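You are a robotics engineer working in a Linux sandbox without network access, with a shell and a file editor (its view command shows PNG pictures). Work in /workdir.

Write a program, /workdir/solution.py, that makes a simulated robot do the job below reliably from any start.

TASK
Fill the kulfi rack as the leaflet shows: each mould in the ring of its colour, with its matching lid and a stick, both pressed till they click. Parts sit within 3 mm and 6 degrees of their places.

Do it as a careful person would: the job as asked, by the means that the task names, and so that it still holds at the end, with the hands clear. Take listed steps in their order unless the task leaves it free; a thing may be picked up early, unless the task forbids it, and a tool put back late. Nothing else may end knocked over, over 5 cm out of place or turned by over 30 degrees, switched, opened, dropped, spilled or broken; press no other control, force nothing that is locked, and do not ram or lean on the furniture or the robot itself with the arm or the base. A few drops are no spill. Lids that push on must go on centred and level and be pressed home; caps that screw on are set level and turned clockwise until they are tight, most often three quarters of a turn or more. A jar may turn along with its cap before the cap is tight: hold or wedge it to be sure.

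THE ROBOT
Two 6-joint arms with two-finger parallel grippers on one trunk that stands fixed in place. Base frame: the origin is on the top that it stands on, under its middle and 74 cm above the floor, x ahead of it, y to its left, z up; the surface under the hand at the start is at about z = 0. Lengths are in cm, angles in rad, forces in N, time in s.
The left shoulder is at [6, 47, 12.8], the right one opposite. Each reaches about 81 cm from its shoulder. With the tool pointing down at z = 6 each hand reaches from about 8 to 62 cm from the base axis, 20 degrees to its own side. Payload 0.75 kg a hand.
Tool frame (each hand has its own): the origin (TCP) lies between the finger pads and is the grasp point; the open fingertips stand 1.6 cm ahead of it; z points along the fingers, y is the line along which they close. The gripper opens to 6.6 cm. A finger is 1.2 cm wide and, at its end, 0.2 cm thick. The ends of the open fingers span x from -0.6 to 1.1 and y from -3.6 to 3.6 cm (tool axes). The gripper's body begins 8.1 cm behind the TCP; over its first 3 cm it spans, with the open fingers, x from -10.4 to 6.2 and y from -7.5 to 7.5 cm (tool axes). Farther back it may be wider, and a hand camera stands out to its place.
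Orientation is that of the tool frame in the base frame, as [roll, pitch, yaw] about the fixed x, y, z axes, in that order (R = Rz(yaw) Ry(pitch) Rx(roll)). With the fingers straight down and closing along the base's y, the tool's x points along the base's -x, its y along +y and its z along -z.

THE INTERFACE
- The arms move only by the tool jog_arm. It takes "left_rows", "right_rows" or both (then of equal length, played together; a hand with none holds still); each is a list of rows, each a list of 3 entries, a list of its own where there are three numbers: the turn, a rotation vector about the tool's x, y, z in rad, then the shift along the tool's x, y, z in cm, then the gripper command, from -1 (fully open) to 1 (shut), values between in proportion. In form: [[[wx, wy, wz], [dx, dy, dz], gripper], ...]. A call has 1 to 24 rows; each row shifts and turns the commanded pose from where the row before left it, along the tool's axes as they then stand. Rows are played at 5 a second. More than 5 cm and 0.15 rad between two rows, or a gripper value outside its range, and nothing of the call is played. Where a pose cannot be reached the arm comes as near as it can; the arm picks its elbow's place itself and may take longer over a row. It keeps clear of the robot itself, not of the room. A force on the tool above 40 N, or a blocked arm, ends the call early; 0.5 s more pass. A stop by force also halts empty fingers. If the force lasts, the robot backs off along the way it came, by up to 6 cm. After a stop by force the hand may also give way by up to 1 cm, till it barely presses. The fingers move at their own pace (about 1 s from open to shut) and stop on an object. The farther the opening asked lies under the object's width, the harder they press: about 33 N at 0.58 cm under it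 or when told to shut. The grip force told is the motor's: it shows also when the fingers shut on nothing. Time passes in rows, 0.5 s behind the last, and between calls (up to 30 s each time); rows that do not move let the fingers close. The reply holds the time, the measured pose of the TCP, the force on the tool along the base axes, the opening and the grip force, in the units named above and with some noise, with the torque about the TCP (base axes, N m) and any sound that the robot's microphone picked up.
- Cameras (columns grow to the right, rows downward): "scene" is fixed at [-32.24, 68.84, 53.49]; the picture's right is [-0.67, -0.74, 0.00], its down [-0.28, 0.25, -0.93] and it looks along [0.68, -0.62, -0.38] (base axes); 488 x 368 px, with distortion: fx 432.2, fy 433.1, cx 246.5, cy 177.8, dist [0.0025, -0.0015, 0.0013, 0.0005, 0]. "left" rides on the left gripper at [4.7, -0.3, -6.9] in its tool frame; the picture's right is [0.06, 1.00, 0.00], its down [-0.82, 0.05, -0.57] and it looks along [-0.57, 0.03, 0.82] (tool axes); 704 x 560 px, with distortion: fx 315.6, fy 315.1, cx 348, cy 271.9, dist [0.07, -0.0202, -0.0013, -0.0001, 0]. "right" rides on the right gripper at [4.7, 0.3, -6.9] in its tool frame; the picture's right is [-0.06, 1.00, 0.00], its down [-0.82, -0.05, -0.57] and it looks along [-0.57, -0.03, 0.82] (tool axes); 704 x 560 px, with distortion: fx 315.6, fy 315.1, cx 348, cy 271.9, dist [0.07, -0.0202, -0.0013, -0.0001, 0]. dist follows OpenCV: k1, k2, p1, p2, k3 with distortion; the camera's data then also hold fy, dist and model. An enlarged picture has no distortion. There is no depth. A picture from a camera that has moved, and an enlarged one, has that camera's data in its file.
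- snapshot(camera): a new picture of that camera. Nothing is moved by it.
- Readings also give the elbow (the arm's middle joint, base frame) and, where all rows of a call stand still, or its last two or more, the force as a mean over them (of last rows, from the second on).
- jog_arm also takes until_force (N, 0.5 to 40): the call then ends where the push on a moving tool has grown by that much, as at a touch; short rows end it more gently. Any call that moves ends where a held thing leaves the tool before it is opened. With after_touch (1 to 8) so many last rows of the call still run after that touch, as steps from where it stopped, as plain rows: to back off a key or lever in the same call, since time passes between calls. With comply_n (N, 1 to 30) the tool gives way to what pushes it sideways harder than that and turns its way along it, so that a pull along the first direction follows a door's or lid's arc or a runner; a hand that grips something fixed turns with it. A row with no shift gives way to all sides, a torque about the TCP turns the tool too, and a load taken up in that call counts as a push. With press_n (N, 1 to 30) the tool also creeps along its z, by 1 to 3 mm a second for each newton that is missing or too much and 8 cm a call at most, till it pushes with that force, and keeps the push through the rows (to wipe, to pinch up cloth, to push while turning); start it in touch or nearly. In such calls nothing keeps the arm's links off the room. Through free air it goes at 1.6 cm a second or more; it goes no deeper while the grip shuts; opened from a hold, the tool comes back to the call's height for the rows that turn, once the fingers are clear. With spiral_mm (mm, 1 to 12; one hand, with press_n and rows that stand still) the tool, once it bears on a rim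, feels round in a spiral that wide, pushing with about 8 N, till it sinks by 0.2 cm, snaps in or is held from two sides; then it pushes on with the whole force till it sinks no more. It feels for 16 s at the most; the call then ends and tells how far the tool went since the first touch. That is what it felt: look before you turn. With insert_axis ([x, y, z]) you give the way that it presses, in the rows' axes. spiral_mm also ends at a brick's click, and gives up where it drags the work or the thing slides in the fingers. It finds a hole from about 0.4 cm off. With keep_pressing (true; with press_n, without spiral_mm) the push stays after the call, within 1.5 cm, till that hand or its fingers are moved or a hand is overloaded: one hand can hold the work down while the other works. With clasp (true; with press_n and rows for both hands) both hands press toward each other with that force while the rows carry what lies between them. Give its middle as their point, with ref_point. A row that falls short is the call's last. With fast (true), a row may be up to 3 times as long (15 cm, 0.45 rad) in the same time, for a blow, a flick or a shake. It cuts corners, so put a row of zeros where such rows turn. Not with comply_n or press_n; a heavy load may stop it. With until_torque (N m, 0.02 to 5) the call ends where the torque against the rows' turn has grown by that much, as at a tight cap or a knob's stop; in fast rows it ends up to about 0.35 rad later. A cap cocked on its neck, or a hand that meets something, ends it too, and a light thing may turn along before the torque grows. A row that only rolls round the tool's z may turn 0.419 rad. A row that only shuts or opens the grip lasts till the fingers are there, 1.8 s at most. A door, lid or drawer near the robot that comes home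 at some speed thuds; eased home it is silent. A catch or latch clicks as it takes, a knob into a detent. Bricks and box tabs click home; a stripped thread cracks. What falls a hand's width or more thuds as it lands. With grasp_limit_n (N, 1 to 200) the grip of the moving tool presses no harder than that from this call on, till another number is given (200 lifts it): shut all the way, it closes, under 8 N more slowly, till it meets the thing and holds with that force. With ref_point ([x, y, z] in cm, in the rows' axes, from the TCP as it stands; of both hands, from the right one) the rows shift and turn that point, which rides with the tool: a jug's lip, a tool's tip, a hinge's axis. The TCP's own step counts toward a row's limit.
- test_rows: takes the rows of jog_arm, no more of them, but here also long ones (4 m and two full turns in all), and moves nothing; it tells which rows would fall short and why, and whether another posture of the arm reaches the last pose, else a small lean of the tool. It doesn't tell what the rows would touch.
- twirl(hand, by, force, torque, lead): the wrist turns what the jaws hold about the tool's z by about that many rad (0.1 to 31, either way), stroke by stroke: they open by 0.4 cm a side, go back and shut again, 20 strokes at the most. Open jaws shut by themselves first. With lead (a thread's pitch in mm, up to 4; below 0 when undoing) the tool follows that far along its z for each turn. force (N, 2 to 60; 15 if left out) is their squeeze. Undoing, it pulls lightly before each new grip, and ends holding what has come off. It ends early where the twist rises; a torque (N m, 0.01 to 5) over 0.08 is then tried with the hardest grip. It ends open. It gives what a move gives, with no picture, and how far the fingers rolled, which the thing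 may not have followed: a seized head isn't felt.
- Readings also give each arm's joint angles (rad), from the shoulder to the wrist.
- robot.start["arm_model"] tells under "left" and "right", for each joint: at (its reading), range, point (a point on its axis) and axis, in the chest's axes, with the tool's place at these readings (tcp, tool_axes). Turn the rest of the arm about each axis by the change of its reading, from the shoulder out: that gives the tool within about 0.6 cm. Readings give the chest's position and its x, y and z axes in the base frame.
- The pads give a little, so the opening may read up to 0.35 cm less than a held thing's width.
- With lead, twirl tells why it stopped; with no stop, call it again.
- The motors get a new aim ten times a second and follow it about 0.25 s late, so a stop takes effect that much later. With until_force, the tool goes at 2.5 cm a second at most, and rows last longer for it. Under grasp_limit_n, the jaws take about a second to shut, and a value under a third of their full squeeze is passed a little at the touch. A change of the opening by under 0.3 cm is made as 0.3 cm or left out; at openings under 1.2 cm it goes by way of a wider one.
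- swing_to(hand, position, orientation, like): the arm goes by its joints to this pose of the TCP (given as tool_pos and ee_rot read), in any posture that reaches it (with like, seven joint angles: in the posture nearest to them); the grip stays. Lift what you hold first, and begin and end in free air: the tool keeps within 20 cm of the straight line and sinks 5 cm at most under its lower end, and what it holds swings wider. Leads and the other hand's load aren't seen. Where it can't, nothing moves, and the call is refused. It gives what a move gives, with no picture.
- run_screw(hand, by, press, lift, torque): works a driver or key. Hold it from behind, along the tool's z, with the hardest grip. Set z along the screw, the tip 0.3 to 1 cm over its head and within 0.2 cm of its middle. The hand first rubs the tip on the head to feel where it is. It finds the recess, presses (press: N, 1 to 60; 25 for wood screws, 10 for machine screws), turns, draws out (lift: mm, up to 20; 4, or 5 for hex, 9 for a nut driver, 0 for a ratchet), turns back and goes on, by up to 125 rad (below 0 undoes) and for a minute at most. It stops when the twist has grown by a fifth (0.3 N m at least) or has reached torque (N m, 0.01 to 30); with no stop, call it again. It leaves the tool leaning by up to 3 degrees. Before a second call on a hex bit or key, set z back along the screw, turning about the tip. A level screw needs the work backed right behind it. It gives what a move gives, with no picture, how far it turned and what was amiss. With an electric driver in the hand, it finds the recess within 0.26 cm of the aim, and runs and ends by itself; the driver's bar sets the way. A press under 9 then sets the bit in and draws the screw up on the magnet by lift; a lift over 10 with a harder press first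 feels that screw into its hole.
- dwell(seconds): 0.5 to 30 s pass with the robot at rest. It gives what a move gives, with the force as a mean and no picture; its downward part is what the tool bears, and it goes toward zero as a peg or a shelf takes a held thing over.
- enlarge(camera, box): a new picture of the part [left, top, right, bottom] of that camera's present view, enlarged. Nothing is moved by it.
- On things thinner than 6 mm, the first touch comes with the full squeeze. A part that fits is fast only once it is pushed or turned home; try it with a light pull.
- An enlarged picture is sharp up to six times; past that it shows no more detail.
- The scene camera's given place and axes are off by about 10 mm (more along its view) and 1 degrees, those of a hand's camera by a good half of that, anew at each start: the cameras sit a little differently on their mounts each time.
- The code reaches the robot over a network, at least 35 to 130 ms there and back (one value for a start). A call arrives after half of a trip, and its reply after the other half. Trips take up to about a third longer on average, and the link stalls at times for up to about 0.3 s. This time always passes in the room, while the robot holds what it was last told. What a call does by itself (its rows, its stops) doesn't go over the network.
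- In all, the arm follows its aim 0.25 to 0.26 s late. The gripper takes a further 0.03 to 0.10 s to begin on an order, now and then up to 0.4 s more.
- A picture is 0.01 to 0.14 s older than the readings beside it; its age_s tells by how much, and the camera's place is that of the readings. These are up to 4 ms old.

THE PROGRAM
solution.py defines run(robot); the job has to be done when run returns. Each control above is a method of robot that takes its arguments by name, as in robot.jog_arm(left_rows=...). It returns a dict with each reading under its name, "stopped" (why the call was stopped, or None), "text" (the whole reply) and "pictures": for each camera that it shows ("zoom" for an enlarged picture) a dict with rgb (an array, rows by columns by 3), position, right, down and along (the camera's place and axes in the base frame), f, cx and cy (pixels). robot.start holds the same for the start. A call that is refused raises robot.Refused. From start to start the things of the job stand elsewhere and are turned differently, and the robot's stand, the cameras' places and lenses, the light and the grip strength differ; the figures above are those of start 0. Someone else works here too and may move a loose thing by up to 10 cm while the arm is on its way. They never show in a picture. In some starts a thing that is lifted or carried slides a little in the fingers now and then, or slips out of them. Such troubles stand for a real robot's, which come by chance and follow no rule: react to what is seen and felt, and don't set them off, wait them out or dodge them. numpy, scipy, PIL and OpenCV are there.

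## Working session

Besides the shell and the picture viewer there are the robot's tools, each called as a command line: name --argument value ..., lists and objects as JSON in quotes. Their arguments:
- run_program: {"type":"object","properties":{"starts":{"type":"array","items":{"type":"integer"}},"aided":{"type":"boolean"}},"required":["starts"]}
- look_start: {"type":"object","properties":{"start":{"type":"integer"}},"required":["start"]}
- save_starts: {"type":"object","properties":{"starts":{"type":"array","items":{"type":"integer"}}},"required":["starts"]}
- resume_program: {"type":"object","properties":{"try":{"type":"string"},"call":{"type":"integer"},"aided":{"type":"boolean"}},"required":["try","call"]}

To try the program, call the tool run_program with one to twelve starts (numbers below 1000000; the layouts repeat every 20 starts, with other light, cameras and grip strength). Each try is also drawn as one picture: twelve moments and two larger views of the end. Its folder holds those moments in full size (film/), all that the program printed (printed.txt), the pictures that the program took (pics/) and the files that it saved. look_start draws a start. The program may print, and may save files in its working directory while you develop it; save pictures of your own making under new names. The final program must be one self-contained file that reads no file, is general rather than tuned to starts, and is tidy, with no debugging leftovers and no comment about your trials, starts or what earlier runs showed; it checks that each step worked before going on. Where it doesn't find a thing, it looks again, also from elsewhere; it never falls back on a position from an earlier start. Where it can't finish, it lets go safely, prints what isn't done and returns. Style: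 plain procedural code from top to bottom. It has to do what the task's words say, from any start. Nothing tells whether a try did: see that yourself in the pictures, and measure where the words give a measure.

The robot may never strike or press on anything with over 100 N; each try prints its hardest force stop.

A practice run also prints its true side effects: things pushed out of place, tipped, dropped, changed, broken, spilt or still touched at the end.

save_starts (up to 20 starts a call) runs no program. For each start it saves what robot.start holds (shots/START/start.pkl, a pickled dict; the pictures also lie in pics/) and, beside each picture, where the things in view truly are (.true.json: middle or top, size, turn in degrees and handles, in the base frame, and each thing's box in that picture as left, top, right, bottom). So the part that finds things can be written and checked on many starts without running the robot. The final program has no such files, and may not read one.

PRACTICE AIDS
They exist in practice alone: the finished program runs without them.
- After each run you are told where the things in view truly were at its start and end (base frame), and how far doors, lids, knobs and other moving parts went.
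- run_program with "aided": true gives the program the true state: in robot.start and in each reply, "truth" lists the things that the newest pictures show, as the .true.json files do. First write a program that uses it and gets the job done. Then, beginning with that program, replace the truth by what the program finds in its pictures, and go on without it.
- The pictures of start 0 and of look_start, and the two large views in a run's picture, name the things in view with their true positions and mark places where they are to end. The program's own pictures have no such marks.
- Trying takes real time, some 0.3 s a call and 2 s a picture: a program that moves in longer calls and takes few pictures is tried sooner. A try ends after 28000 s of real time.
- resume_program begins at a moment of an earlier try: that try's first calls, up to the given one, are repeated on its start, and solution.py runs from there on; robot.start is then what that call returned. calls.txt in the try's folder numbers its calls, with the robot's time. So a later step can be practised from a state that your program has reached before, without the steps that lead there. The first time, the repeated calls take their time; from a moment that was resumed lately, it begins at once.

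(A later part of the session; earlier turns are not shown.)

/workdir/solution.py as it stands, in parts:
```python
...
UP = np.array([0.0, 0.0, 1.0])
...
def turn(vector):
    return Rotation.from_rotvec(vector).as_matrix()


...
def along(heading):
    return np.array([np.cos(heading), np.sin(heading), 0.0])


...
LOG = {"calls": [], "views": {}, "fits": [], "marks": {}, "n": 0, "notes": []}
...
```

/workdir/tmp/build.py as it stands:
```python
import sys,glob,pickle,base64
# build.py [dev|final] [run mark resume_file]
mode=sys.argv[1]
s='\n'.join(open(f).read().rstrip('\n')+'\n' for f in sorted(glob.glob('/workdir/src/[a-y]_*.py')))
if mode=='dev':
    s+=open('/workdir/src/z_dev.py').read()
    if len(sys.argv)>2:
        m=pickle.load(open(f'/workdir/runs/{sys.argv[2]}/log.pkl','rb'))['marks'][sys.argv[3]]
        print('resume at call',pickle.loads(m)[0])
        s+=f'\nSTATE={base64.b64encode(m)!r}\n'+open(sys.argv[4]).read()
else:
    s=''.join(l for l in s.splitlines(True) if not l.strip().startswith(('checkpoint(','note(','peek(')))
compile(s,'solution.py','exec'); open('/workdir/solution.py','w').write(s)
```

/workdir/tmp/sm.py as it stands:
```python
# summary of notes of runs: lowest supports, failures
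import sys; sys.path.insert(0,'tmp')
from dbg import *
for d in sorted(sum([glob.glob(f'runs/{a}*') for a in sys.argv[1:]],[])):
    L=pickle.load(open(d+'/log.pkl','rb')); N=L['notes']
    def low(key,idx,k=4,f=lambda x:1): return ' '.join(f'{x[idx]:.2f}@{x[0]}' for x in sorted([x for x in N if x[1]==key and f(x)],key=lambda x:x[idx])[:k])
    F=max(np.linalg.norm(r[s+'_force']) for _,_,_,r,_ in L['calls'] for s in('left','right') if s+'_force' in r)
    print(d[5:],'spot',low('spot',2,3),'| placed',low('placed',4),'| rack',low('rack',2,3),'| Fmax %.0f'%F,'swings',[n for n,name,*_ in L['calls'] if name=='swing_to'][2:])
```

run_program --starts '[105,200,201,202,203,204,205,206,207,208,209,210]' --aided true

```text
start 105: the program ran to its end; ended at 801 s after 770 calls; force stops 0; side effects: none; picture: runs/023_start105/film.png
truly, at the start (base frame, cm): kulfi rack middle [36.4, 8.3, 2.8], turned 101.0 degrees; pink kulfi mould middle [23.9, 29.6, 5.3], turned -89.0 degrees; yellow kulfi mould middle [36.7, 40.3, 5.3], turned -89.0 degrees; green kulfi mould middle [40.9, 29.9, 5.3], turned -89.0 degrees; orange kulfi mould middle [32.4, 29.8, 5.3], turned -89.0 degrees; blue kulfi mould middle [27.7, 40.2, 5.3], turned -89.0 degrees; pink mould lid middle [38.8, -17.7, 1.2], turned -91.0 degrees; yellow mould lid middle [25.7, -11.0, 1.2], turned -91.0 degrees; kulfi stick middle [29.4, -24.4, 4.9], turned -91.0 degrees; green mould lid middle [29.8, -17.5, 1.2], turned -91.0 degrees; kulfi stick middle [34.2, -24.5, 4.9], turned -91.0 degrees; orange mould lid middle [43.3, -11.4, 1.2], turned -91.0 degrees; kulfi stick middle [39.0, -24.6, 4.9], turned -91.0 degrees; blue mould lid middle [34.5, -11.2, 1.2], turned -91.0 degrees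; kulfi stick middle [43.8, -24.7, 4.9], turned -91.0 degrees; steel lid tray middle [34.3, -18.0, 2.5], turned -91.0 degrees
truly, at the end (base frame, cm): kulfi rack middle [36.4, 8.3, 2.8], turned 101.0 degrees; pink kulfi mould middle [34.6, 0.1, 5.8], turned -104.0 degrees; yellow kulfi mould middle [33.1, 7.7, 5.8], turned -131.0 degrees; green kulfi mould middle [31.7, 15.1, 5.8], turned -114.0 degrees; orange kulfi mould middle [40.4, 5.2, 5.8], turned -106.0 degrees; blue kulfi mould middle [38.9, 12.6, 5.8], turned -117.0 degrees; kulfi stick middle [38.9, 12.6, 11.2], turned -66.0 degrees; yellow mould lid middle [33.1, 7.7, 10.5], turned -96.0 degrees; kulfi stick middle [31.7, 15.1, 11.2], turned -98.0 degrees; green mould lid middle [31.7, 15.1, 10.5], turned 38.0 degrees; kulfi stick middle [40.4, 5.2, 11.2], turned -70.0 degrees; orange mould lid middle [40.4, 5.2, 10.5], turned -54.0 degrees; kulfi stick middle [33.1, 7.7, 11.2], turned -58.0 degrees; blue mould lid middle [38.9, 12.6, 10.5], turned -41.0 degrees; teal t-shirt middle [36.1, -45.2, 3.2], its own corners (two of the hem, then the upper outer ends) [[36.5, -53.1, 0.1], [35.7, -45.9, 0.1], [45.9, -40.3, 0.1], [28.4, -50.7, 0.1]], the middle of its top edge [38.3, -36.8, 0.5], 20% lying open; steel mould tray middle [32.3, 35.3, 0.7], turned -89.0 degrees
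STOP 50 stopped in row 4 (left hand): the held thing left the tool; the commanded pose is now the measured one ['step_to:249', 'lift:1046', 'take:1085', 'put_in:1266']
52 RESULT put in mould pink False
The rack is filled, and all lids and sticks have clicked.
cpu 59 calls 770

start 200: the program ran to its end; ended at 732 s after 725 calls; force stops 0; side effects: none; picture: runs/023_start200/film.png
truly, at the start (base frame, cm): kulfi rack middle [21.6, -0.9, 2.8], turned -158.0 degrees; pink kulfi mould middle [20.4, 19.7, 5.3], turned -91.0 degrees; yellow kulfi mould middle [33.7, 29.9, 5.3], turned -91.0 degrees; green kulfi mould middle [37.4, 19.3, 5.3], turned -91.0 degrees; orange kulfi mould middle [28.9, 19.5, 5.3], turned -91.0 degrees; blue kulfi mould middle [24.7, 30.1, 5.3], turned -91.0 degrees; pink mould lid middle [34.1, -25.3, 1.2], turned -83.0 degrees; kulfi stick middle [21.0, -34.0, 4.9], turned -83.0 degrees; yellow mould lid middle [20.1, -20.7, 1.2], turned -83.0 degrees; kulfi stick middle [25.8, -33.3, 4.9], turned -83.0 degrees; green mould lid middle [25.2, -26.5, 1.2], turned -83.0 degrees; kulfi stick middle [30.5, -32.7, 4.9], turned -83.0 degrees; orange mould lid middle [37.5, -18.4, 1.2], turned -83.0 degrees; kulfi stick middle [35.3, -32.1, 4.9], turned -83.0 degrees; blue mould lid middle [28.8, -19.5, 1.2], turned -83.0 degrees; kulfi stick middle [40.1, -31.5, 4.9], turned -83.0 degrees
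truly, at the end (base frame, cm): kulfi rack middle [21.6, -0.9, 2.8], turned -158.0 degrees; pink kulfi mould middle [29.8, -1.1, 5.8], turned -91.0 degrees; yellow kulfi mould middle [22.8, -4.0, 5.8], turned -130.0 degrees; green kulfi mould middle [15.8, -6.7, 5.8], turned -128.0 degrees; orange kulfi mould middle [23.9, 3.5, 5.8], turned -107.0 degrees; blue kulfi mould middle [16.8, 0.7, 5.8], turned -123.0 degrees; pink mould lid middle [29.8, -1.1, 10.5], turned -102.0 degrees; kulfi stick middle [23.9, 3.5, 11.2], turned -53.0 degrees; yellow mould lid middle [22.8, -4.0, 10.5], turned -115.0 degrees; kulfi stick middle [29.8, -1.1, 11.2], turned -59.0 degrees; green mould lid middle [15.8, -6.7, 10.5], turned -86.0 degrees; kulfi stick middle [16.8, 0.7, 11.2], turned -31.0 degrees; orange mould lid middle [23.9, 3.5, 10.5], turned -64.0 degrees; kulfi stick middle [22.8, -4.0, 11.2], turned -37.0 degrees; blue mould lid middle [16.8, 0.7, 10.5], turned -56.0 degrees; kulfi stick middle [15.8, -6.7, 11.2], turned -39.0 degrees
The rack is filled, and all lids and sticks have clicked.
cpu 47 calls 725

start 201: the program ran to its end; ended at 763 s after 753 calls; force stops 0; side effects: none; picture: runs/023_start201/film.png
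truly, at the start (base frame, cm): kulfi rack middle [38.3, 6.9, 2.8], turned -17.0 degrees; pink kulfi mould middle [25.3, 30.7, 5.3], turned -91.0 degrees; yellow kulfi mould middle [38.6, 40.9, 5.3], turned -91.0 degrees; green kulfi mould middle [42.3, 30.3, 5.3], turned -91.0 degrees; orange kulfi mould middle [33.8, 30.5, 5.3], turned -91.0 degrees; blue kulfi mould middle [29.6, 41.1, 5.3], turned -91.0 degrees; pink mould lid middle [38.8, -16.2, 1.2], turned -94.0 degrees; kulfi stick middle [24.3, -22.2, 4.9], turned -94.0 degrees; yellow mould lid middle [25.9, -9.0, 1.2], turned -94.0 degrees; kulfi stick middle [29.1, -22.5, 4.9], turned -94.0 degrees; green mould lid middle [29.8, -15.6, 1.2], turned -94.0 degrees; kulfi stick middle [33.9, -22.8, 4.9], turned -94.0 degrees; orange mould lid middle [43.5, -10.0, 1.2], turned -94.0 degrees; kulfi stick middle [38.6, -23.1, 4.9], turned -94.0 degrees; blue mould lid middle [34.7, -9.5, 1.2], turned -94.0 degrees; kulfi stick middle [43.4, -23.4, 4.9], turned -94.0 degrees
truly, at the end (base frame, cm): kulfi rack middle [38.3, 6.9, 2.8], turned -17.0 degrees; pink kulfi mould middle [32.0, 12.3, 5.8], turned -102.0 degrees; yellow kulfi mould middle [39.3, 10.1, 5.8], turned -128.0 degrees; green kulfi mould middle [46.6, 7.8, 5.8], turned -109.0 degrees; orange kulfi mould middle [33.7, 4.9, 5.8], turned -117.0 degrees; blue kulfi mould middle [41.0, 2.7, 5.8], turned -127.0 degrees; pink mould lid middle [32.0, 12.3, 10.5], turned -2.0 degrees; yellow mould lid middle [39.3, 10.1, 10.5], turned -81.0 degrees; kulfi stick middle [39.3, 10.1, 11.2], turned -100.0 degrees; kulfi stick middle [32.0, 12.3, 11.2], turned -83.0 degrees; orange mould lid middle [33.7, 4.9, 10.5], turned -71.0 degrees; kulfi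 stick middle [41.0, 2.7, 11.2], turned -73.0 degrees; blue mould lid middle [41.0, 2.7, 10.5], turned -51.0 degrees; kulfi stick middle [33.7, 4.9, 11.2], turned -67.0 degrees; teal t-shirt middle [36.1, -45.2, 3.2], its own corners (two of the hem, then the upper outer ends) [[36.5, -53.1, 0.1], [35.7, -45.9, 0.1], [45.9, -40.3, 0.1], [28.4, -50.7, 0.1]], the middle of its top edge [38.3, -36.8, 0.5], 20% lying open; steel mould tray middle [33.9, 36.0, 0.7], turned -91.0 degrees
The rack is filled, and all lids and sticks have clicked.
cpu 58 calls 753

start 202: the program ran to its end; ended at 907 s after 868 calls; force stops 0; side effects: none; picture: runs/023_start202/film.png
truly, at the start (base frame, cm): kulfi rack middle [33.5, 11.3, 2.8], turned -29.0 degrees; pink kulfi mould middle [24.5, 31.0, 5.3], turned -90.0 degrees; yellow kulfi mould middle [37.5, 41.5, 5.3], turned -90.0 degrees; green kulfi mould middle [41.5, 31.0, 5.3], turned -90.0 degrees; orange kulfi mould middle [33.0, 31.0, 5.3], turned -90.0 degrees; blue kulfi mould middle [28.5, 41.5, 5.3], turned -90.0 degrees; pink mould lid middle [37.2, -18.4, 1.2], turned -93.0 degrees; kulfi stick middle [22.8, -24.7, 4.9], turned -93.0 degrees; yellow mould lid middle [24.2, -11.4, 1.2], turned -93.0 degrees; kulfi stick middle [27.6, -24.9, 4.9], turned -93.0 degrees; green mould lid middle [28.2, -18.0, 1.2], turned -93.0 degrees; kulfi stick middle [32.4, -25.1, 4.9], turned -93.0 degrees; orange mould lid middle [41.8, -12.2, 1.2], turned -93.0 degrees; kulfi stick middle [37.2, -25.3, 4.9], turned -93.0 degrees; blue mould lid middle [33.0, -11.8, 1.2], turned -93.0 degrees; kulfi stick middle [42.0, -25.6, 4.9], turned -93.0 degrees
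truly, at the end (base frame, cm): kulfi rack middle [33.5, 11.3, 2.8], turned -29.0 degrees; pink kulfi mould middle [28.4, 17.8, 5.8], turned -102.0 degrees; yellow kulfi mould middle [35.1, 14.2, 5.8], turned -129.0 degrees; green kulfi mould middle [41.8, 10.4, 5.8], turned -112.0 degrees; orange kulfi mould middle [28.6, 10.2, 5.8], turned -117.0 degrees; blue kulfi mould middle [35.2, 6.6, 5.8], turned -130.0 degrees; pink mould lid middle [28.4, 17.8, 10.5], turned 23.0 degrees; kulfi stick middle [28.4, 17.8, 11.2], turned -89.0 degrees; yellow mould lid middle [35.1, 14.2, 10.5], turned -78.0 degrees; kulfi stick middle [41.8, 10.4, 11.2], turned -65.0 degrees; green mould lid middle [41.8, 10.4, 10.5], turned 12.0 degrees; kulfi stick middle [35.1, 14.2, 11.2], turned -64.0 degrees; orange mould lid middle [28.6, 10.2, 10.5], turned -49.0 degrees; kulfi stick middle [28.6, 10.2, 11.2], turned -63.0 degrees; blue mould lid middle [35.2, 6.6, 10.5], turned -114.0 degrees; kulfi stick middle [35.2, 6.6, 11.2], turned -65.0 degrees
The rack is filled, and all lids and sticks have clicked.
cpu 55 calls 868

start 203: the program ran to its end; ended at 896 s after 864 calls; force stops 0; side effects: none; picture: runs/023_start203/film.png
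truly, at the start (base frame, cm): kulfi rack middle [32.5, 12.7, 2.8], turned -162.0 degrees; pink kulfi mould middle [24.5, 31.0, 5.3], turned -90.0 degrees; yellow kulfi mould middle [37.5, 41.5, 5.3], turned -90.0 degrees; green kulfi mould middle [41.5, 31.0, 5.3], turned -90.0 degrees; orange kulfi mould middle [33.0, 31.0, 5.3], turned -90.0 degrees; blue kulfi mould middle [28.5, 41.5, 5.3], turned -90.0 degrees; pink mould lid middle [37.5, -18.9, 1.2], turned -90.0 degrees; kulfi stick middle [23.4, -25.9, 4.9], turned -90.0 degrees; yellow mould lid middle [24.1, -12.6, 1.2], turned -90.0 degrees; kulfi stick middle [28.2, -25.9, 4.9], turned -90.0 degrees; green mould lid middle [28.5, -19.0, 1.2], turned -90.0 degrees; kulfi stick middle [33.0, -25.8, 4.9], turned -90.0 degrees; orange mould lid middle [41.7, -12.5, 1.2], turned -90.0 degrees; kulfi stick middle [37.8, -25.8, 4.9], turned -90.0 degrees; blue mould lid middle [32.9, -12.5, 1.2], turned -90.0 degrees; kulfi stick middle [42.6, -25.8, 4.9], turned -90.0 degrees
truly, at the end (base frame, cm): kulfi rack middle [32.5, 12.7, 2.8], turned -162.0 degrees; pink kulfi mould middle [40.7, 11.9, 5.8], turned -94.0 degrees; yellow kulfi mould middle [33.4, 9.5, 5.8], turned -131.0 degrees; green kulfi mould middle [26.3, 7.1, 5.8], turned -130.0 degrees; orange kulfi mould middle [35.2, 16.9, 5.8], turned -106.0 degrees; blue kulfi mould middle [27.9, 14.6, 5.8], turned -133.0 degrees; pink mould lid middle [40.7, 11.9, 10.5], turned 1.0 degrees; kulfi stick middle [35.2, 16.9, 11.2], turned -45.0 degrees; yellow mould lid middle [33.4, 9.5, 10.5], turned -69.0 degrees; kulfi stick middle [40.7, 11.9, 11.2], turned -36.0 degrees; green mould lid middle [26.3, 7.1, 10.5], turned 56.0 degrees; kulfi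 stick middle [27.9, 14.6, 11.2], turned -77.0 degrees; orange mould lid middle [35.2, 16.9, 10.5], turned 29.0 degrees; kulfi stick middle [33.4, 9.5, 11.2], turned -37.0 degrees; blue mould lid middle [27.9, 14.6, 10.5], turned -62.0 degrees; kulfi stick middle [26.3, 7.1, 11.2], turned -45.0 degrees
The rack is filled, and all lids and sticks have clicked.
cpu 56 calls 864

start 204: the program ran to its end; ended at 774 s after 750 calls; force stops 0; side effects: none; picture: runs/023_start204/film.png
truly, at the start (base frame, cm): kulfi rack middle [37.8, 5.7, 2.8], turned 84.0 degrees; pink kulfi mould middle [26.4, 25.0, 5.3], turned -88.0 degrees; yellow kulfi mould middle [39.0, 36.0, 5.3], turned -88.0 degrees; green kulfi mould middle [43.4, 25.6, 5.3], turned -88.0 degrees; orange kulfi mould middle [34.9, 25.3, 5.3], turned -88.0 degrees; blue kulfi mould middle [30.0, 35.6, 5.3], turned -88.0 degrees; pink mould lid middle [37.6, -22.4, 1.2], turned -92.0 degrees; yellow mould lid middle [24.5, -15.6, 1.2], turned -92.0 degrees; kulfi stick middle [28.0, -29.0, 4.9], turned -92.0 degrees; green mould lid middle [28.6, -22.2, 1.2], turned -92.0 degrees; kulfi stick middle [32.8, -29.2, 4.9], turned -92.0 degrees; orange mould lid middle [42.1, -16.2, 1.2], turned -92.0 degrees; kulfi stick middle [37.6, -29.3, 4.9], turned -92.0 degrees; blue mould lid middle [33.3, -15.9, 1.2], turned -92.0 degrees; kulfi stick middle [42.4, -29.5, 4.9], turned -92.0 degrees; steel lid tray middle [33.0, -22.7, 2.5], turned -92.0 degrees
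truly, at the end (base frame, cm): kulfi rack middle [37.8, 5.7, 2.8], turned 84.0 degrees; pink kulfi mould middle [33.8, -1.6, 5.8], turned -101.0 degrees; yellow kulfi mould middle [34.6, 6.0, 5.8], turned -124.0 degrees; green kulfi mould middle [35.4, 13.5, 5.8], turned -107.0 degrees; orange kulfi mould middle [40.7, 1.5, 5.8], turned -104.0 degrees; blue kulfi mould middle [41.5, 9.1, 5.8], turned -109.0 degrees; pink mould lid middle [33.8, -1.6, 10.5], turned -110.0 degrees; kulfi stick middle [35.4, 13.5, 11.2], turned -66.0 degrees; yellow mould lid middle [34.6, 6.0, 10.5], turned -107.0 degrees; kulfi stick middle [41.5, 9.1, 11.2], turned -94.0 degrees; green mould lid middle [35.4, 13.5, 10.5], turned 15.0 degrees; kulfi stick middle [34.6, 6.0, 11.2], turned -67.0 degrees; orange mould lid middle [40.7, 1.5, 10.5], turned -77.0 degrees; kulfi stick middle [40.7, 1.5, 11.2], turned -58.0 degrees; blue mould lid middle [41.5, 9.1, 10.5], turned -33.0 degrees; kulfi stick middle [33.8, -1.6, 11.2], turned -56.0 degrees
The rack is filled, and all lids and sticks have clicked.
cpu 58 calls 750

start 205: the program ran to its end; ended at 752 s after 748 calls; force stops 0; side effects: none; picture: runs/023_start205/film.png
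truly, at the start (base frame, cm): kulfi rack middle [36.4, 8.3, 2.8], turned 101.0 degrees; pink kulfi mould middle [23.9, 29.6, 5.3], turned -89.0 degrees; yellow kulfi mould middle [36.7, 40.3, 5.3], turned -89.0 degrees; green kulfi mould middle [40.9, 29.9, 5.3], turned -89.0 degrees; orange kulfi mould middle [32.4, 29.8, 5.3], turned -89.0 degrees; blue kulfi mould middle [27.7, 40.2, 5.3], turned -89.0 degrees; pink mould lid middle [38.8, -17.7, 1.2], turned -91.0 degrees; kulfi stick middle [24.6, -24.3, 4.9], turned -91.0 degrees; yellow mould lid middle [25.7, -11.0, 1.2], turned -91.0 degrees; kulfi stick middle [29.4, -24.4, 4.9], turned -91.0 degrees; green mould lid middle [29.8, -17.5, 1.2], turned -91.0 degrees; kulfi stick middle [34.2, -24.5, 4.9], turned -91.0 degrees; orange mould lid middle [43.3, -11.4, 1.2], turned -91.0 degrees; kulfi stick middle [39.0, -24.6, 4.9], turned -91.0 degrees; blue mould lid middle [34.5, -11.2, 1.2], turned -91.0 degrees; kulfi stick middle [43.8, -24.7, 4.9], turned -91.0 degrees
truly, at the end (base frame, cm): kulfi rack middle [36.4, 8.3, 2.8], turned 101.0 degrees; pink kulfi mould middle [34.6, 0.1, 5.8], turned -104.0 degrees; yellow kulfi mould middle [33.2, 7.7, 5.8], turned -132.0 degrees; green kulfi mould middle [31.8, 15.1, 5.8], turned -113.0 degrees; orange kulfi mould middle [40.4, 5.1, 5.8], turned -106.0 degrees; blue kulfi mould middle [39.0, 12.6, 5.8], turned -118.0 degrees; pink mould lid middle [34.6, 0.1, 10.5], turned 57.0 degrees; kulfi stick middle [39.0, 12.6, 11.2], turned -62.0 degrees; yellow mould lid middle [33.2, 7.7, 10.5], turned -107.0 degrees; kulfi stick middle [31.8, 15.1, 11.2], turned -88.0 degrees; green mould lid middle [31.8, 15.1, 10.5], turned 38.0 degrees; kulfi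 stick middle [40.4, 5.1, 11.2], turned -75.0 degrees; orange mould lid middle [40.4, 5.1, 10.5], turned -56.0 degrees; kulfi stick middle [33.2, 7.7, 11.2], turned -67.0 degrees; blue mould lid middle [39.0, 12.6, 10.5], turned -44.0 degrees; kulfi stick middle [34.6, 0.1, 11.2], turned -59.0 degrees
The rack is filled, and all lids and sticks have clicked.
cpu 56 calls 748

start 206: the program ran to its end; ended at 764 s after 727 calls; force stops 0; side effects: none; picture: runs/023_start206/film.png
truly, at the start (base frame, cm): kulfi rack middle [26.5, 11.1, 2.8], turned 161.0 degrees; pink kulfi mould middle [25.5, 29.7, 5.3], turned -88.0 degrees; yellow kulfi mould middle [38.1, 40.7, 5.3], turned -88.0 degrees; green kulfi mould middle [42.4, 30.3, 5.3], turned -88.0 degrees; orange kulfi mould middle [33.9, 30.0, 5.3], turned -88.0 degrees; blue kulfi mould middle [29.1, 40.4, 5.3], turned -88.0 degrees; pink mould lid middle [38.2, -15.7, 1.2], turned -91.0 degrees; kulfi stick middle [23.9, -22.3, 4.9], turned -91.0 degrees; yellow mould lid middle [25.0, -9.0, 1.2], turned -91.0 degrees; kulfi stick middle [28.7, -22.4, 4.9], turned -91.0 degrees; green mould lid middle [29.2, -15.5, 1.2], turned -91.0 degrees; kulfi stick middle [33.5, -22.5, 4.9], turned -91.0 degrees; orange mould lid middle [42.6, -9.4, 1.2], turned -91.0 degrees; kulfi stick middle [38.3, -22.6, 4.9], turned -91.0 degrees; blue mould lid middle [33.8, -9.2, 1.2], turned -91.0 degrees; kulfi stick middle [43.1, -22.7, 4.9], turned -91.0 degrees
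truly, at the end (base frame, cm): kulfi rack middle [26.5, 11.1, 2.8], turned 161.0 degrees; pink kulfi mould middle [32.5, 5.4, 5.8], turned -103.0 degrees; yellow kulfi mould middle [25.3, 8.0, 5.8], turned -140.0 degrees; green kulfi mould middle [18.1, 10.6, 5.8], turned -134.0 degrees; orange kulfi mould middle [31.1, 12.9, 5.8], turned -111.0 degrees; blue kulfi mould middle [24.0, 15.5, 5.8], turned -133.0 degrees; pink mould lid middle [32.5, 5.4, 10.5], turned 54.0 degrees; kulfi stick middle [24.0, 15.5, 11.2], turned -92.0 degrees; yellow mould lid middle [25.3, 8.0, 10.5], turned -95.0 degrees; kulfi stick middle [31.1, 12.9, 11.2], turned -94.0 degrees; green mould lid middle [18.1, 10.6, 10.5], turned 62.0 degrees; kulfi stick middle [32.5, 5.4, 11.2], turned -70.0 degrees; orange mould lid middle [31.1, 12.9, 10.5], turned -52.0 degrees; kulfi stick middle [18.1, 10.6, 11.2], turned -55.0 degrees; blue mould lid middle [24.0, 15.5, 10.5], turned -70.0 degrees; kulfi stick middle [25.3, 8.0, 11.2], turned -60.0 degrees
The rack is filled, and all lids and sticks have clicked.
cpu 55 calls 727

start 207: the program ran to its end; ended at 817 s after 759 calls; force stops 0; side effects: none; picture: runs/023_start207/film.png
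truly, at the start (base frame, cm): kulfi rack middle [26.2, 11.7, 2.8], turned -82.0 degrees; pink kulfi mould middle [24.5, 31.0, 5.3], turned -90.0 degrees; yellow kulfi mould middle [37.5, 41.5, 5.3], turned -90.0 degrees; green kulfi mould middle [41.5, 31.0, 5.3], turned -90.0 degrees; orange kulfi mould middle [33.0, 31.0, 5.3], turned -90.0 degrees; blue kulfi mould middle [28.5, 41.5, 5.3], turned -90.0 degrees; pink mould lid middle [38.5, -15.2, 1.2], turned -95.0 degrees; kulfi stick middle [23.8, -20.9, 4.9], turned -95.0 degrees; yellow mould lid middle [25.7, -7.7, 1.2], turned -95.0 degrees; kulfi stick middle [28.6, -21.3, 4.9], turned -95.0 degrees; green mould lid middle [29.5, -14.4, 1.2], turned -95.0 degrees; kulfi stick middle [33.4, -21.7, 4.9], turned -95.0 degrees; orange mould lid middle [43.3, -9.2, 1.2], turned -95.0 degrees; kulfi stick middle [38.2, -22.1, 4.9], turned -95.0 degrees; blue mould lid middle [34.5, -8.4, 1.2], turned -95.0 degrees; kulfi stick middle [43.0, -22.5, 4.9], turned -95.0 degrees
truly, at the end (base frame, cm): kulfi rack middle [26.2, 11.7, 2.8], turned -82.0 degrees; pink kulfi mould middle [28.4, 19.7, 5.8], turned -99.0 degrees; yellow kulfi mould middle [29.5, 12.2, 5.8], turned -135.0 degrees; green kulfi mould middle [30.6, 4.6, 5.8], turned -126.0 degrees; orange kulfi mould middle [22.4, 15.0, 5.8], turned -117.0 degrees; blue kulfi mould middle [23.6, 7.4, 5.8], turned -141.0 degrees; pink mould lid middle [28.4, 19.7, 10.5], turned 139.0 degrees; kulfi stick middle [28.4, 19.7, 11.2], turned -61.0 degrees; yellow mould lid middle [29.5, 12.2, 10.5], turned -101.0 degrees; kulfi stick middle [22.4, 15.0, 11.2], turned -78.0 degrees; green mould lid middle [30.6, 4.6, 10.5], turned 50.0 degrees; kulfi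 stick middle [29.5, 12.2, 11.2], turned -78.0 degrees; orange mould lid middle [22.4, 15.0, 10.5], turned -33.0 degrees; kulfi stick middle [30.6, 4.6, 11.2], turned -73.0 degrees; blue mould lid middle [23.6, 7.4, 10.5], turned -75.0 degrees; kulfi stick middle [23.6, 7.4, 11.2], turned -40.0 degrees
The rack is filled, and all lids and sticks have clicked.
cpu 55 calls 759

start 208: the program ran to its end; ended at 830 s after 800 calls; force stops 0; side effects: none; picture: runs/023_start208/film.png
truly, at the start (base frame, cm): kulfi rack middle [41.7, 6.8, 2.8], turned -109.0 degrees; pink kulfi mould middle [24.3, 31.0, 5.3], turned -92.0 degrees; yellow kulfi mould middle [37.6, 41.0, 5.3], turned -92.0 degrees; green kulfi mould middle [41.2, 30.4, 5.3], turned -92.0 degrees; orange kulfi mould middle [32.7, 30.7, 5.3], turned -92.0 degrees; blue kulfi mould middle [28.6, 41.3, 5.3], turned -92.0 degrees; pink mould lid middle [38.2, -18.8, 1.2], turned -91.0 degrees; kulfi stick middle [24.0, -25.6, 4.9], turned -91.0 degrees; yellow mould lid middle [25.0, -12.3, 1.2], turned -91.0 degrees; kulfi stick middle [28.8, -25.6, 4.9], turned -91.0 degrees; green mould lid middle [29.2, -18.8, 1.2], turned -91.0 degrees; kulfi stick middle [33.6, -25.7, 4.9], turned -91.0 degrees; orange mould lid middle [42.6, -12.5, 1.2], turned -91.0 degrees; kulfi stick middle [38.4, -25.7, 4.9], turned -91.0 degrees; blue mould lid middle [33.8, -12.4, 1.2], turned -91.0 degrees; kulfi stick middle [43.2, -25.8, 4.9], turned -91.0 degrees
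truly, at the end (base frame, cm): kulfi rack middle [41.7, 6.8, 2.8], turned -109.0 degrees; pink kulfi mould middle [47.2, 13.0, 5.8], turned -91.0 degrees; yellow kulfi mould middle [44.9, 5.7, 5.8], turned -129.0 degrees; green kulfi mould middle [42.4, -1.5, 5.8], turned -122.0 degrees; orange kulfi mould middle [39.8, 11.4, 5.8], turned -109.0 degrees; blue kulfi mould middle [37.4, 4.3, 5.8], turned -131.0 degrees; pink mould lid middle [47.2, 13.0, 10.5], turned -56.0 degrees; kulfi stick middle [47.2, 13.0, 11.2], turned -88.0 degrees; yellow mould lid middle [44.9, 5.7, 10.5], turned -76.0 degrees; kulfi stick middle [37.4, 4.3, 11.2], turned -74.0 degrees; green mould lid middle [42.4, -1.5, 10.5], turned 47.0 degrees; kulfi stick middle [39.8, 11.4, 11.2], turned -95.0 degrees; orange mould lid middle [39.8, 11.4, 10.5], turned -42.0 degrees; kulfi stick middle [44.9, 5.7, 11.2], turned -92.0 degrees; blue mould lid middle [37.4, 4.3, 10.5], turned -113.0 degrees; kulfi stick middle [42.4, -1.5, 11.2], turned -70.0 degrees
The rack is filled, and all lids and sticks have clicked.
cpu 53 calls 800

start 209: the program ran to its end; ended at 714 s after 708 calls; force stops 0; side effects: none; picture: runs/023_start209/film.png
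truly, at the start (base frame, cm): kulfi rack middle [28.3, 8.8, 2.8], turned 127.0 degrees; pink kulfi mould middle [24.3, 29.7, 5.3], turned -87.0 degrees; yellow kulfi mould middle [36.8, 40.8, 5.3], turned -87.0 degrees; green kulfi mould middle [41.2, 30.5, 5.3], turned -87.0 degrees; orange kulfi mould middle [32.8, 30.1, 5.3], turned -87.0 degrees; blue kulfi mould middle [27.8, 40.4, 5.3], turned -87.0 degrees; pink mould lid middle [38.9, -17.8, 1.2], turned -85.0 degrees; kulfi stick middle [25.5, -26.0, 4.9], turned -85.0 degrees; yellow mould lid middle [25.1, -12.7, 1.2], turned -85.0 degrees; kulfi stick middle [30.3, -25.5, 4.9], turned -85.0 degrees; green mould lid middle [29.9, -18.6, 1.2], turned -85.0 degrees; kulfi stick middle [35.1, -25.1, 4.9], turned -85.0 degrees; orange mould lid middle [42.6, -11.1, 1.2], turned -85.0 degrees; kulfi stick middle [39.8, -24.7, 4.9], turned -85.0 degrees; blue mould lid middle [33.8, -11.9, 1.2], turned -85.0 degrees; kulfi stick middle [44.6, -24.2, 4.9], turned -85.0 degrees
truly, at the end (base frame, cm): kulfi rack middle [28.3, 8.8, 2.8], turned 127.0 degrees; pink kulfi mould middle [30.2, 0.8, 5.8], turned -108.0 degrees; yellow kulfi mould middle [25.6, 6.8, 5.8], turned -140.0 degrees; green kulfi mould middle [21.1, 12.9, 5.8], turned -129.0 degrees; orange kulfi mould middle [33.2, 7.7, 5.8], turned -112.0 degrees; blue kulfi mould middle [28.6, 13.9, 5.8], turned -128.0 degrees; pink mould lid middle [30.2, 0.8, 10.5], turned -115.0 degrees; kulfi stick middle [28.6, 13.9, 11.2], turned -48.0 degrees; yellow mould lid middle [25.6, 6.8, 10.5], turned -76.0 degrees; kulfi stick middle [21.1, 12.9, 11.2], turned -66.0 degrees; green mould lid middle [21.1, 12.9, 10.5], turned 60.0 degrees; kulfi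 stick middle [33.2, 7.7, 11.2], turned -64.0 degrees; orange mould lid middle [33.2, 7.7, 10.5], turned -44.0 degrees; kulfi stick middle [25.6, 6.8, 11.2], turned -48.0 degrees; blue mould lid middle [28.6, 13.9, 10.5], turned -107.0 degrees; kulfi stick middle [30.2, 0.8, 11.2], turned -45.0 degrees
The rack is filled, and all lids and sticks have clicked.
cpu 58 calls 708

start 210: the program ran to its end; ended at 829 s after 821 calls; force stops 0; side effects: none; picture: runs/023_start210/film.png
truly, at the start (base frame, cm): kulfi rack middle [29.0, 10.8, 2.8], turned 39.0 degrees; pink kulfi mould middle [24.5, 31.0, 5.3], turned -90.0 degrees; yellow kulfi mould middle [37.5, 41.5, 5.3], turned -90.0 degrees; green kulfi mould middle [41.5, 31.0, 5.3], turned -90.0 degrees; orange kulfi mould middle [33.0, 31.0, 5.3], turned -90.0 degrees; blue kulfi mould middle [28.5, 41.5, 5.3], turned -90.0 degrees; pink mould lid middle [37.6, -15.6, 1.2], turned -85.0 degrees; kulfi stick middle [24.1, -23.7, 4.9], turned -85.0 degrees; yellow mould lid middle [23.7, -10.4, 1.2], turned -85.0 degrees; kulfi stick middle [28.9, -23.3, 4.9], turned -85.0 degrees; green mould lid middle [28.6, -16.4, 1.2], turned -85.0 degrees; kulfi stick middle [33.7, -22.8, 4.9], turned -85.0 degrees; orange mould lid middle [41.3, -8.8, 1.2], turned -85.0 degrees; kulfi stick middle [38.5, -22.4, 4.9], turned -85.0 degrees; blue mould lid middle [32.5, -9.6, 1.2], turned -85.0 degrees; kulfi stick middle [43.3, -22.0, 4.9], turned -85.0 degrees
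truly, at the end (base frame, cm): kulfi rack middle [29.0, 10.8, 2.8], turned 39.0 degrees; pink kulfi mould middle [21.0, 8.5, 5.8], turned -118.0 degrees; yellow kulfi mould middle [26.9, 13.3, 5.8], turned -139.0 degrees; green kulfi mould middle [32.9, 18.1, 5.8], turned -113.0 degrees; orange kulfi mould middle [28.1, 5.8, 5.8], turned -124.0 degrees; blue kulfi mould middle [34.0, 10.5, 5.8], turned -129.0 degrees; pink mould lid middle [21.0, 8.5, 10.5], turned 73.0 degrees; kulfi stick middle [32.9, 18.1, 11.2], turned -59.0 degrees; yellow mould lid middle [26.9, 13.3, 10.5], turned -71.0 degrees; kulfi stick middle [34.0, 10.5, 11.2], turned -76.0 degrees; green mould lid middle [32.9, 18.1, 10.5], turned -38.0 degrees; kulfi stick middle [26.9, 13.3, 11.2], turned -62.0 degrees; orange mould lid middle [28.1, 5.8, 10.5], turned -69.0 degrees; kulfi stick middle [21.0, 8.5, 11.2], turned -52.0 degrees; blue mould lid middle [34.0, 10.5, 10.5], turned -50.0 degrees; kulfi stick middle [28.1, 5.8, 11.2], turned -58.0 degrees
The rack is filled, and all lids and sticks have clicked.
cpu 57 calls 821
```

```bash
cd /workdir; python3 tmp/n.py 023_start105 42 66 pink all | cut -c1-220 | head -50; python3 tmp/dist.py 023 | cut -c1-150 | grep -v "^    [0-9]*$" | head -40; python3 tmp/sm.py 023 | cut -c1-200 | head -30
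```

```text
42 l 1 [23.55 29.13 11.66] [-3.  2. -3.] 6.61   ['step_to', 'settle']
43 snap ['close_in', 'take'] mould_[23.49 29.25 10.3 ][-0. -0.]:0.82 mould_[23.5  29.25 10.3 ][-0. -0.]:0.84
      T [('pim', [23.9, 29.6, 5.3], 0), ('pil', [38.8, -17.7, 1.2], 0)]
44 l 3 [23.52 29.16 10.19] [ 0. -0.  3.] 6.61   ['step_to', 'settle']
45 l 1 [23.55 29.13 10.13] [ 1. -2.  0.] 6.61   ['step_to', 'settle']
46 l 1 [23.57 29.08 10.25] [ 3. -3.  0.] 6.61   ['step_to', 'settle']
47 snap ['close_in', 'take'] mould_[23.51 29.28 10.31][-0. -0.]:0.84 mould_[23.51 29.28 10.3 ][-0. -0.]:0.85
      T [('pim', [23.9, 29.6, 5.3], 0), ('pil', [38.8, -17.7, 1.2], 0)]
48 l 1 [23.69 29.14 10.38] [ 1. -2. -4.] 6.61   ['step_to', 'settle']
49 l 2 [23.7  29.22 10.38] [ 0. -1. -1.] 4.3   ['set_fingers', 'take']
50 l 4 [23.67 29.15 15.88] [-1.  1. -2.] 0.0 stopped in row 4 (le  ['step_to', 'lift']
51 l 2 [23.69 29.14 15.89] [ 1. -2.  1.] 5.47   ['set_fingers', 'let_go']
52 l 4 [22.91 30.11 20.66] [ 0. -1. -3.] 5.47   ['step_to', 'withdraw'] RESULT put in mould pink False
53 l 8 [20.94 34.04 26.93] [-2.  3. -4.] 5.47   ['travel', 'go_to']
54 dwell
55 snap ['look_from', 'survey'] mould_[23.48 29.07 10.23][-0.  0.]:0.80
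      T [('pim', [23.8, 29.6, 5.3], 0), ('pil', [38.8, -17.7, 1.2], 0)]
56 l 8 [23.75 28.93 23.6 ] [ 2. -4.  3.] 6.57   ['travel', 'go_to']
57 l 4 [22.81 29.9  14.42] [0. 1. 3.] 6.57   ['step_to', 'close_in']
58 snap ['close_in', 'take'] mould_[23.46 29.21 10.29][-0.  0.]:0.85 mould_[23.46 29.21 10.29][-0.  0.]:0.87
      T [('pim', [23.8, 29.6, 5.3], 0), ('pil', [38.8, -17.7, 1.2], 0)]
59 l 3 [23.51 28.98 11.8 ] [-0.  0.  3.] 6.57   ['step_to', 'settle']
60 snap ['close_in', 'take'] mould_[23.45 29.22 10.28][-0. -0.]:0.84 mould_[23.45 29.22 10.28][-0.  0.]:0.85
      T [('pim', [23.8, 29.6, 5.3], 0), ('pil', [38.8, -17.7, 1.2], 0)]
61 l 2 [23.54 28.94 10.28] [1. 0. 4.] 6.57   ['step_to', 'settle']
62 l 1 [23.56 29.06 10.26] [ 2. -4. -1.] 6.57   ['step_to', 'settle']
63 snap ['close_in', 'take'] mould_[23.46 29.26 10.29][-0. -0.]:0.84 mould_[23.46 29.26 10.29][-0. -0.]:0.85
      T [('pim', [23.8, 29.6, 5.3], 0), ('pil', [38.8, -17.7, 1.2], 0)]
64 l 1 [23.56 29.19 10.25] [ 3. -4. -2.] 6.57   ['step_to', 'settle']
65 l 2 [23.54 29.21 10.27] [ 2. -2.  0.] 4.3   ['set_fingers', 'take']
66 l 5 [23.55 29.29 15.73] [ 0. -1. -4.] 4.3   ['step_to', 'lift']
023_start105
    50:l EMPTY was 4.3 z16 step_to/lift
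023_start200
023_start201
    220:green mould lid moved [ 29.8 -15.6   1.2]->[ 29.  -15.6   1.2]
023_start202
023_start203
023_start204
023_start205
023_start206
023_start207
023_start208
023_start209
023_start210
023_start105 spot 0.68@588 0.70@557 0.71@92 | placed 0.61@287 0.72@618 0.80@322 0.80@452 | rack 0.38@691 0.40@569 0.41@689 | Fmax 26 swings []
023_start200 spot 0.61@251 0.63@353 0.64@349 | placed 0.75@383 0.78@309 0.79@239 0.80@141 | rack 0.41@684 0.44@682 0.49@698 | Fmax 26 swings []
023_start201 spot 0.64@144 0.67@465 0.68@146 | placed 0.62@311 0.73@568 0.74@109 0.79@344 | rack 0.39@299 0.42@686 0.42@692 | Fmax 24 swings []
023_start202 spot 0.73@722 0.74@245 0.79@292 | placed 0.57@240 0.64@314 0.75@347 0.77@718 | rack 0.41@298 0.45@300 0.47@521 | Fmax 23 swings []
023_start203 spot 0.62@535 0.66@287 0.70@221 | placed 0.75@494 0.76@460 0.78@509 0.80@521 | rack 0.42@837 0.43@692 0.43@448 | Fmax 20 swings [351]
023_start204 spot 0.64@354 0.68@527 0.72@348 | placed 0.60@233 0.73@168 0.75@302 0.78@106 | rack 0.31@541 0.39@535 0.40@664 | Fmax 21 swings []
023_start205 spot 0.68@538 0.69@566 0.71@81 | placed 0.60@284 0.70@324 0.76@595 0.79@170 | rack 0.41@547 0.43@551 0.44@232 | Fmax 19 swings []
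023_start206 spot 0.69@86 0.70@514 0.70@364 | placed 0.74@642 0.75@356 0.76@277 0.76@312 | rack 0.42@699 0.44@685 0.45@346 | Fmax 25 swings []
023_start207 spot 0.60@208 0.64@43 0.67@546 | placed 0.69@297 0.69@369 0.77@456 0.79@401 | rack 0.42@392 0.43@749 0.44@697 | Fmax 20 swings []
023_start208 spot 0.65@73 0.66@75 0.66@631 | placed 0.62@315 0.69@654 0.75@104 0.77@139 | rack 0.00@56 0.23@58 0.38@62 | Fmax 25 swings []
023_start209 spot 0.60@446 0.62@75 0.63@308 | placed 0.70@304 0.73@265 0.77@338 0.77@394 | rack 0.40@217 0.40@466 0.42@671 | Fmax 24 swings []
023_start210 spot 0.73@584 0.74@503 0.74@579 | placed 0.80@441 0.82@467 0.83@454 0.83@105 | rack 0.42@637 0.43@776 0.43@631 | Fmax 23 swings [217, 262]
```

```bash
cd /workdir; cp -r src tmp/src_v5; cat > tmp/faults1.py <<'E'

# ---- fault injection: wrong beliefs stand for moved things; a lid let go off centre
CNT = {}
def count(key):
    CNT[key] = CNT.get(key, 0) + 1; return CNT[key]
RNG = None
_take, _set_in, _lower, _press_in, _calibrate = take, set_in, lower, press_in, calibrate
def calibrate(arm, scene):
    global RNG
    RNG = np.random.default_rng(int(abs(arm["read"][0]).sum() * 1000) + int(arm["mount_given"][0].sum() * 1e4) % 1000); _calibrate(arm, scene)
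def shove(scene):
    way = RNG.uniform(0, 2 * np.pi); d = RNG.uniform(3, 10); a = RNG.uniform(-0.3, 0.3)
    scene["rack"] = (scene["rack"][0] + d * along(way), turn(UP * a) @ scene["rack"][1]); print(LOG["n"], "FAULT rack", round(d, 1), round(way, 1), round(a, 2))
def take(arm, kind, colour, place, rot, lean):
    if count("take" + kind) == 2:
        d = RNG.uniform(3.5, 9) * RNG.choice([-1, 1]); place = place + [d, 0, 0]; print(LOG["n"], "FAULT moved", kind, colour, round(d, 1))
    return _take(arm, kind, colour, place, rot, lean)
def set_in(arm, scene, colour):
    if count("set" + arm["load"]["kind"]) == 3: shove(scene)
    return _set_in(arm, scene, colour)
def lower(arm, seat):
    if arm["load"]["kind"] == "lid" and seat[0][2] > 5 and count("lowerlid") in (1, 5):
        way = RNG.uniform(0, 2 * np.pi); seat = (seat[0] + 0.75 * along(way) + 0.6 * UP, seat[1]); print(LOG["n"], "FAULT cocked", arm["load"]["colour"], round(way, 1))
        _lower(arm, seat); return True
    return _lower(arm, seat)
def press_in(arms, scene, kind, colour):
    if count("press" + kind) == 3: shove(scene)
    return _press_in(arms, scene, kind, colour)
E
python3 tmp/build.py dev; cat tmp/faults1.py >> solution.py
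```

```text
(no output)
```

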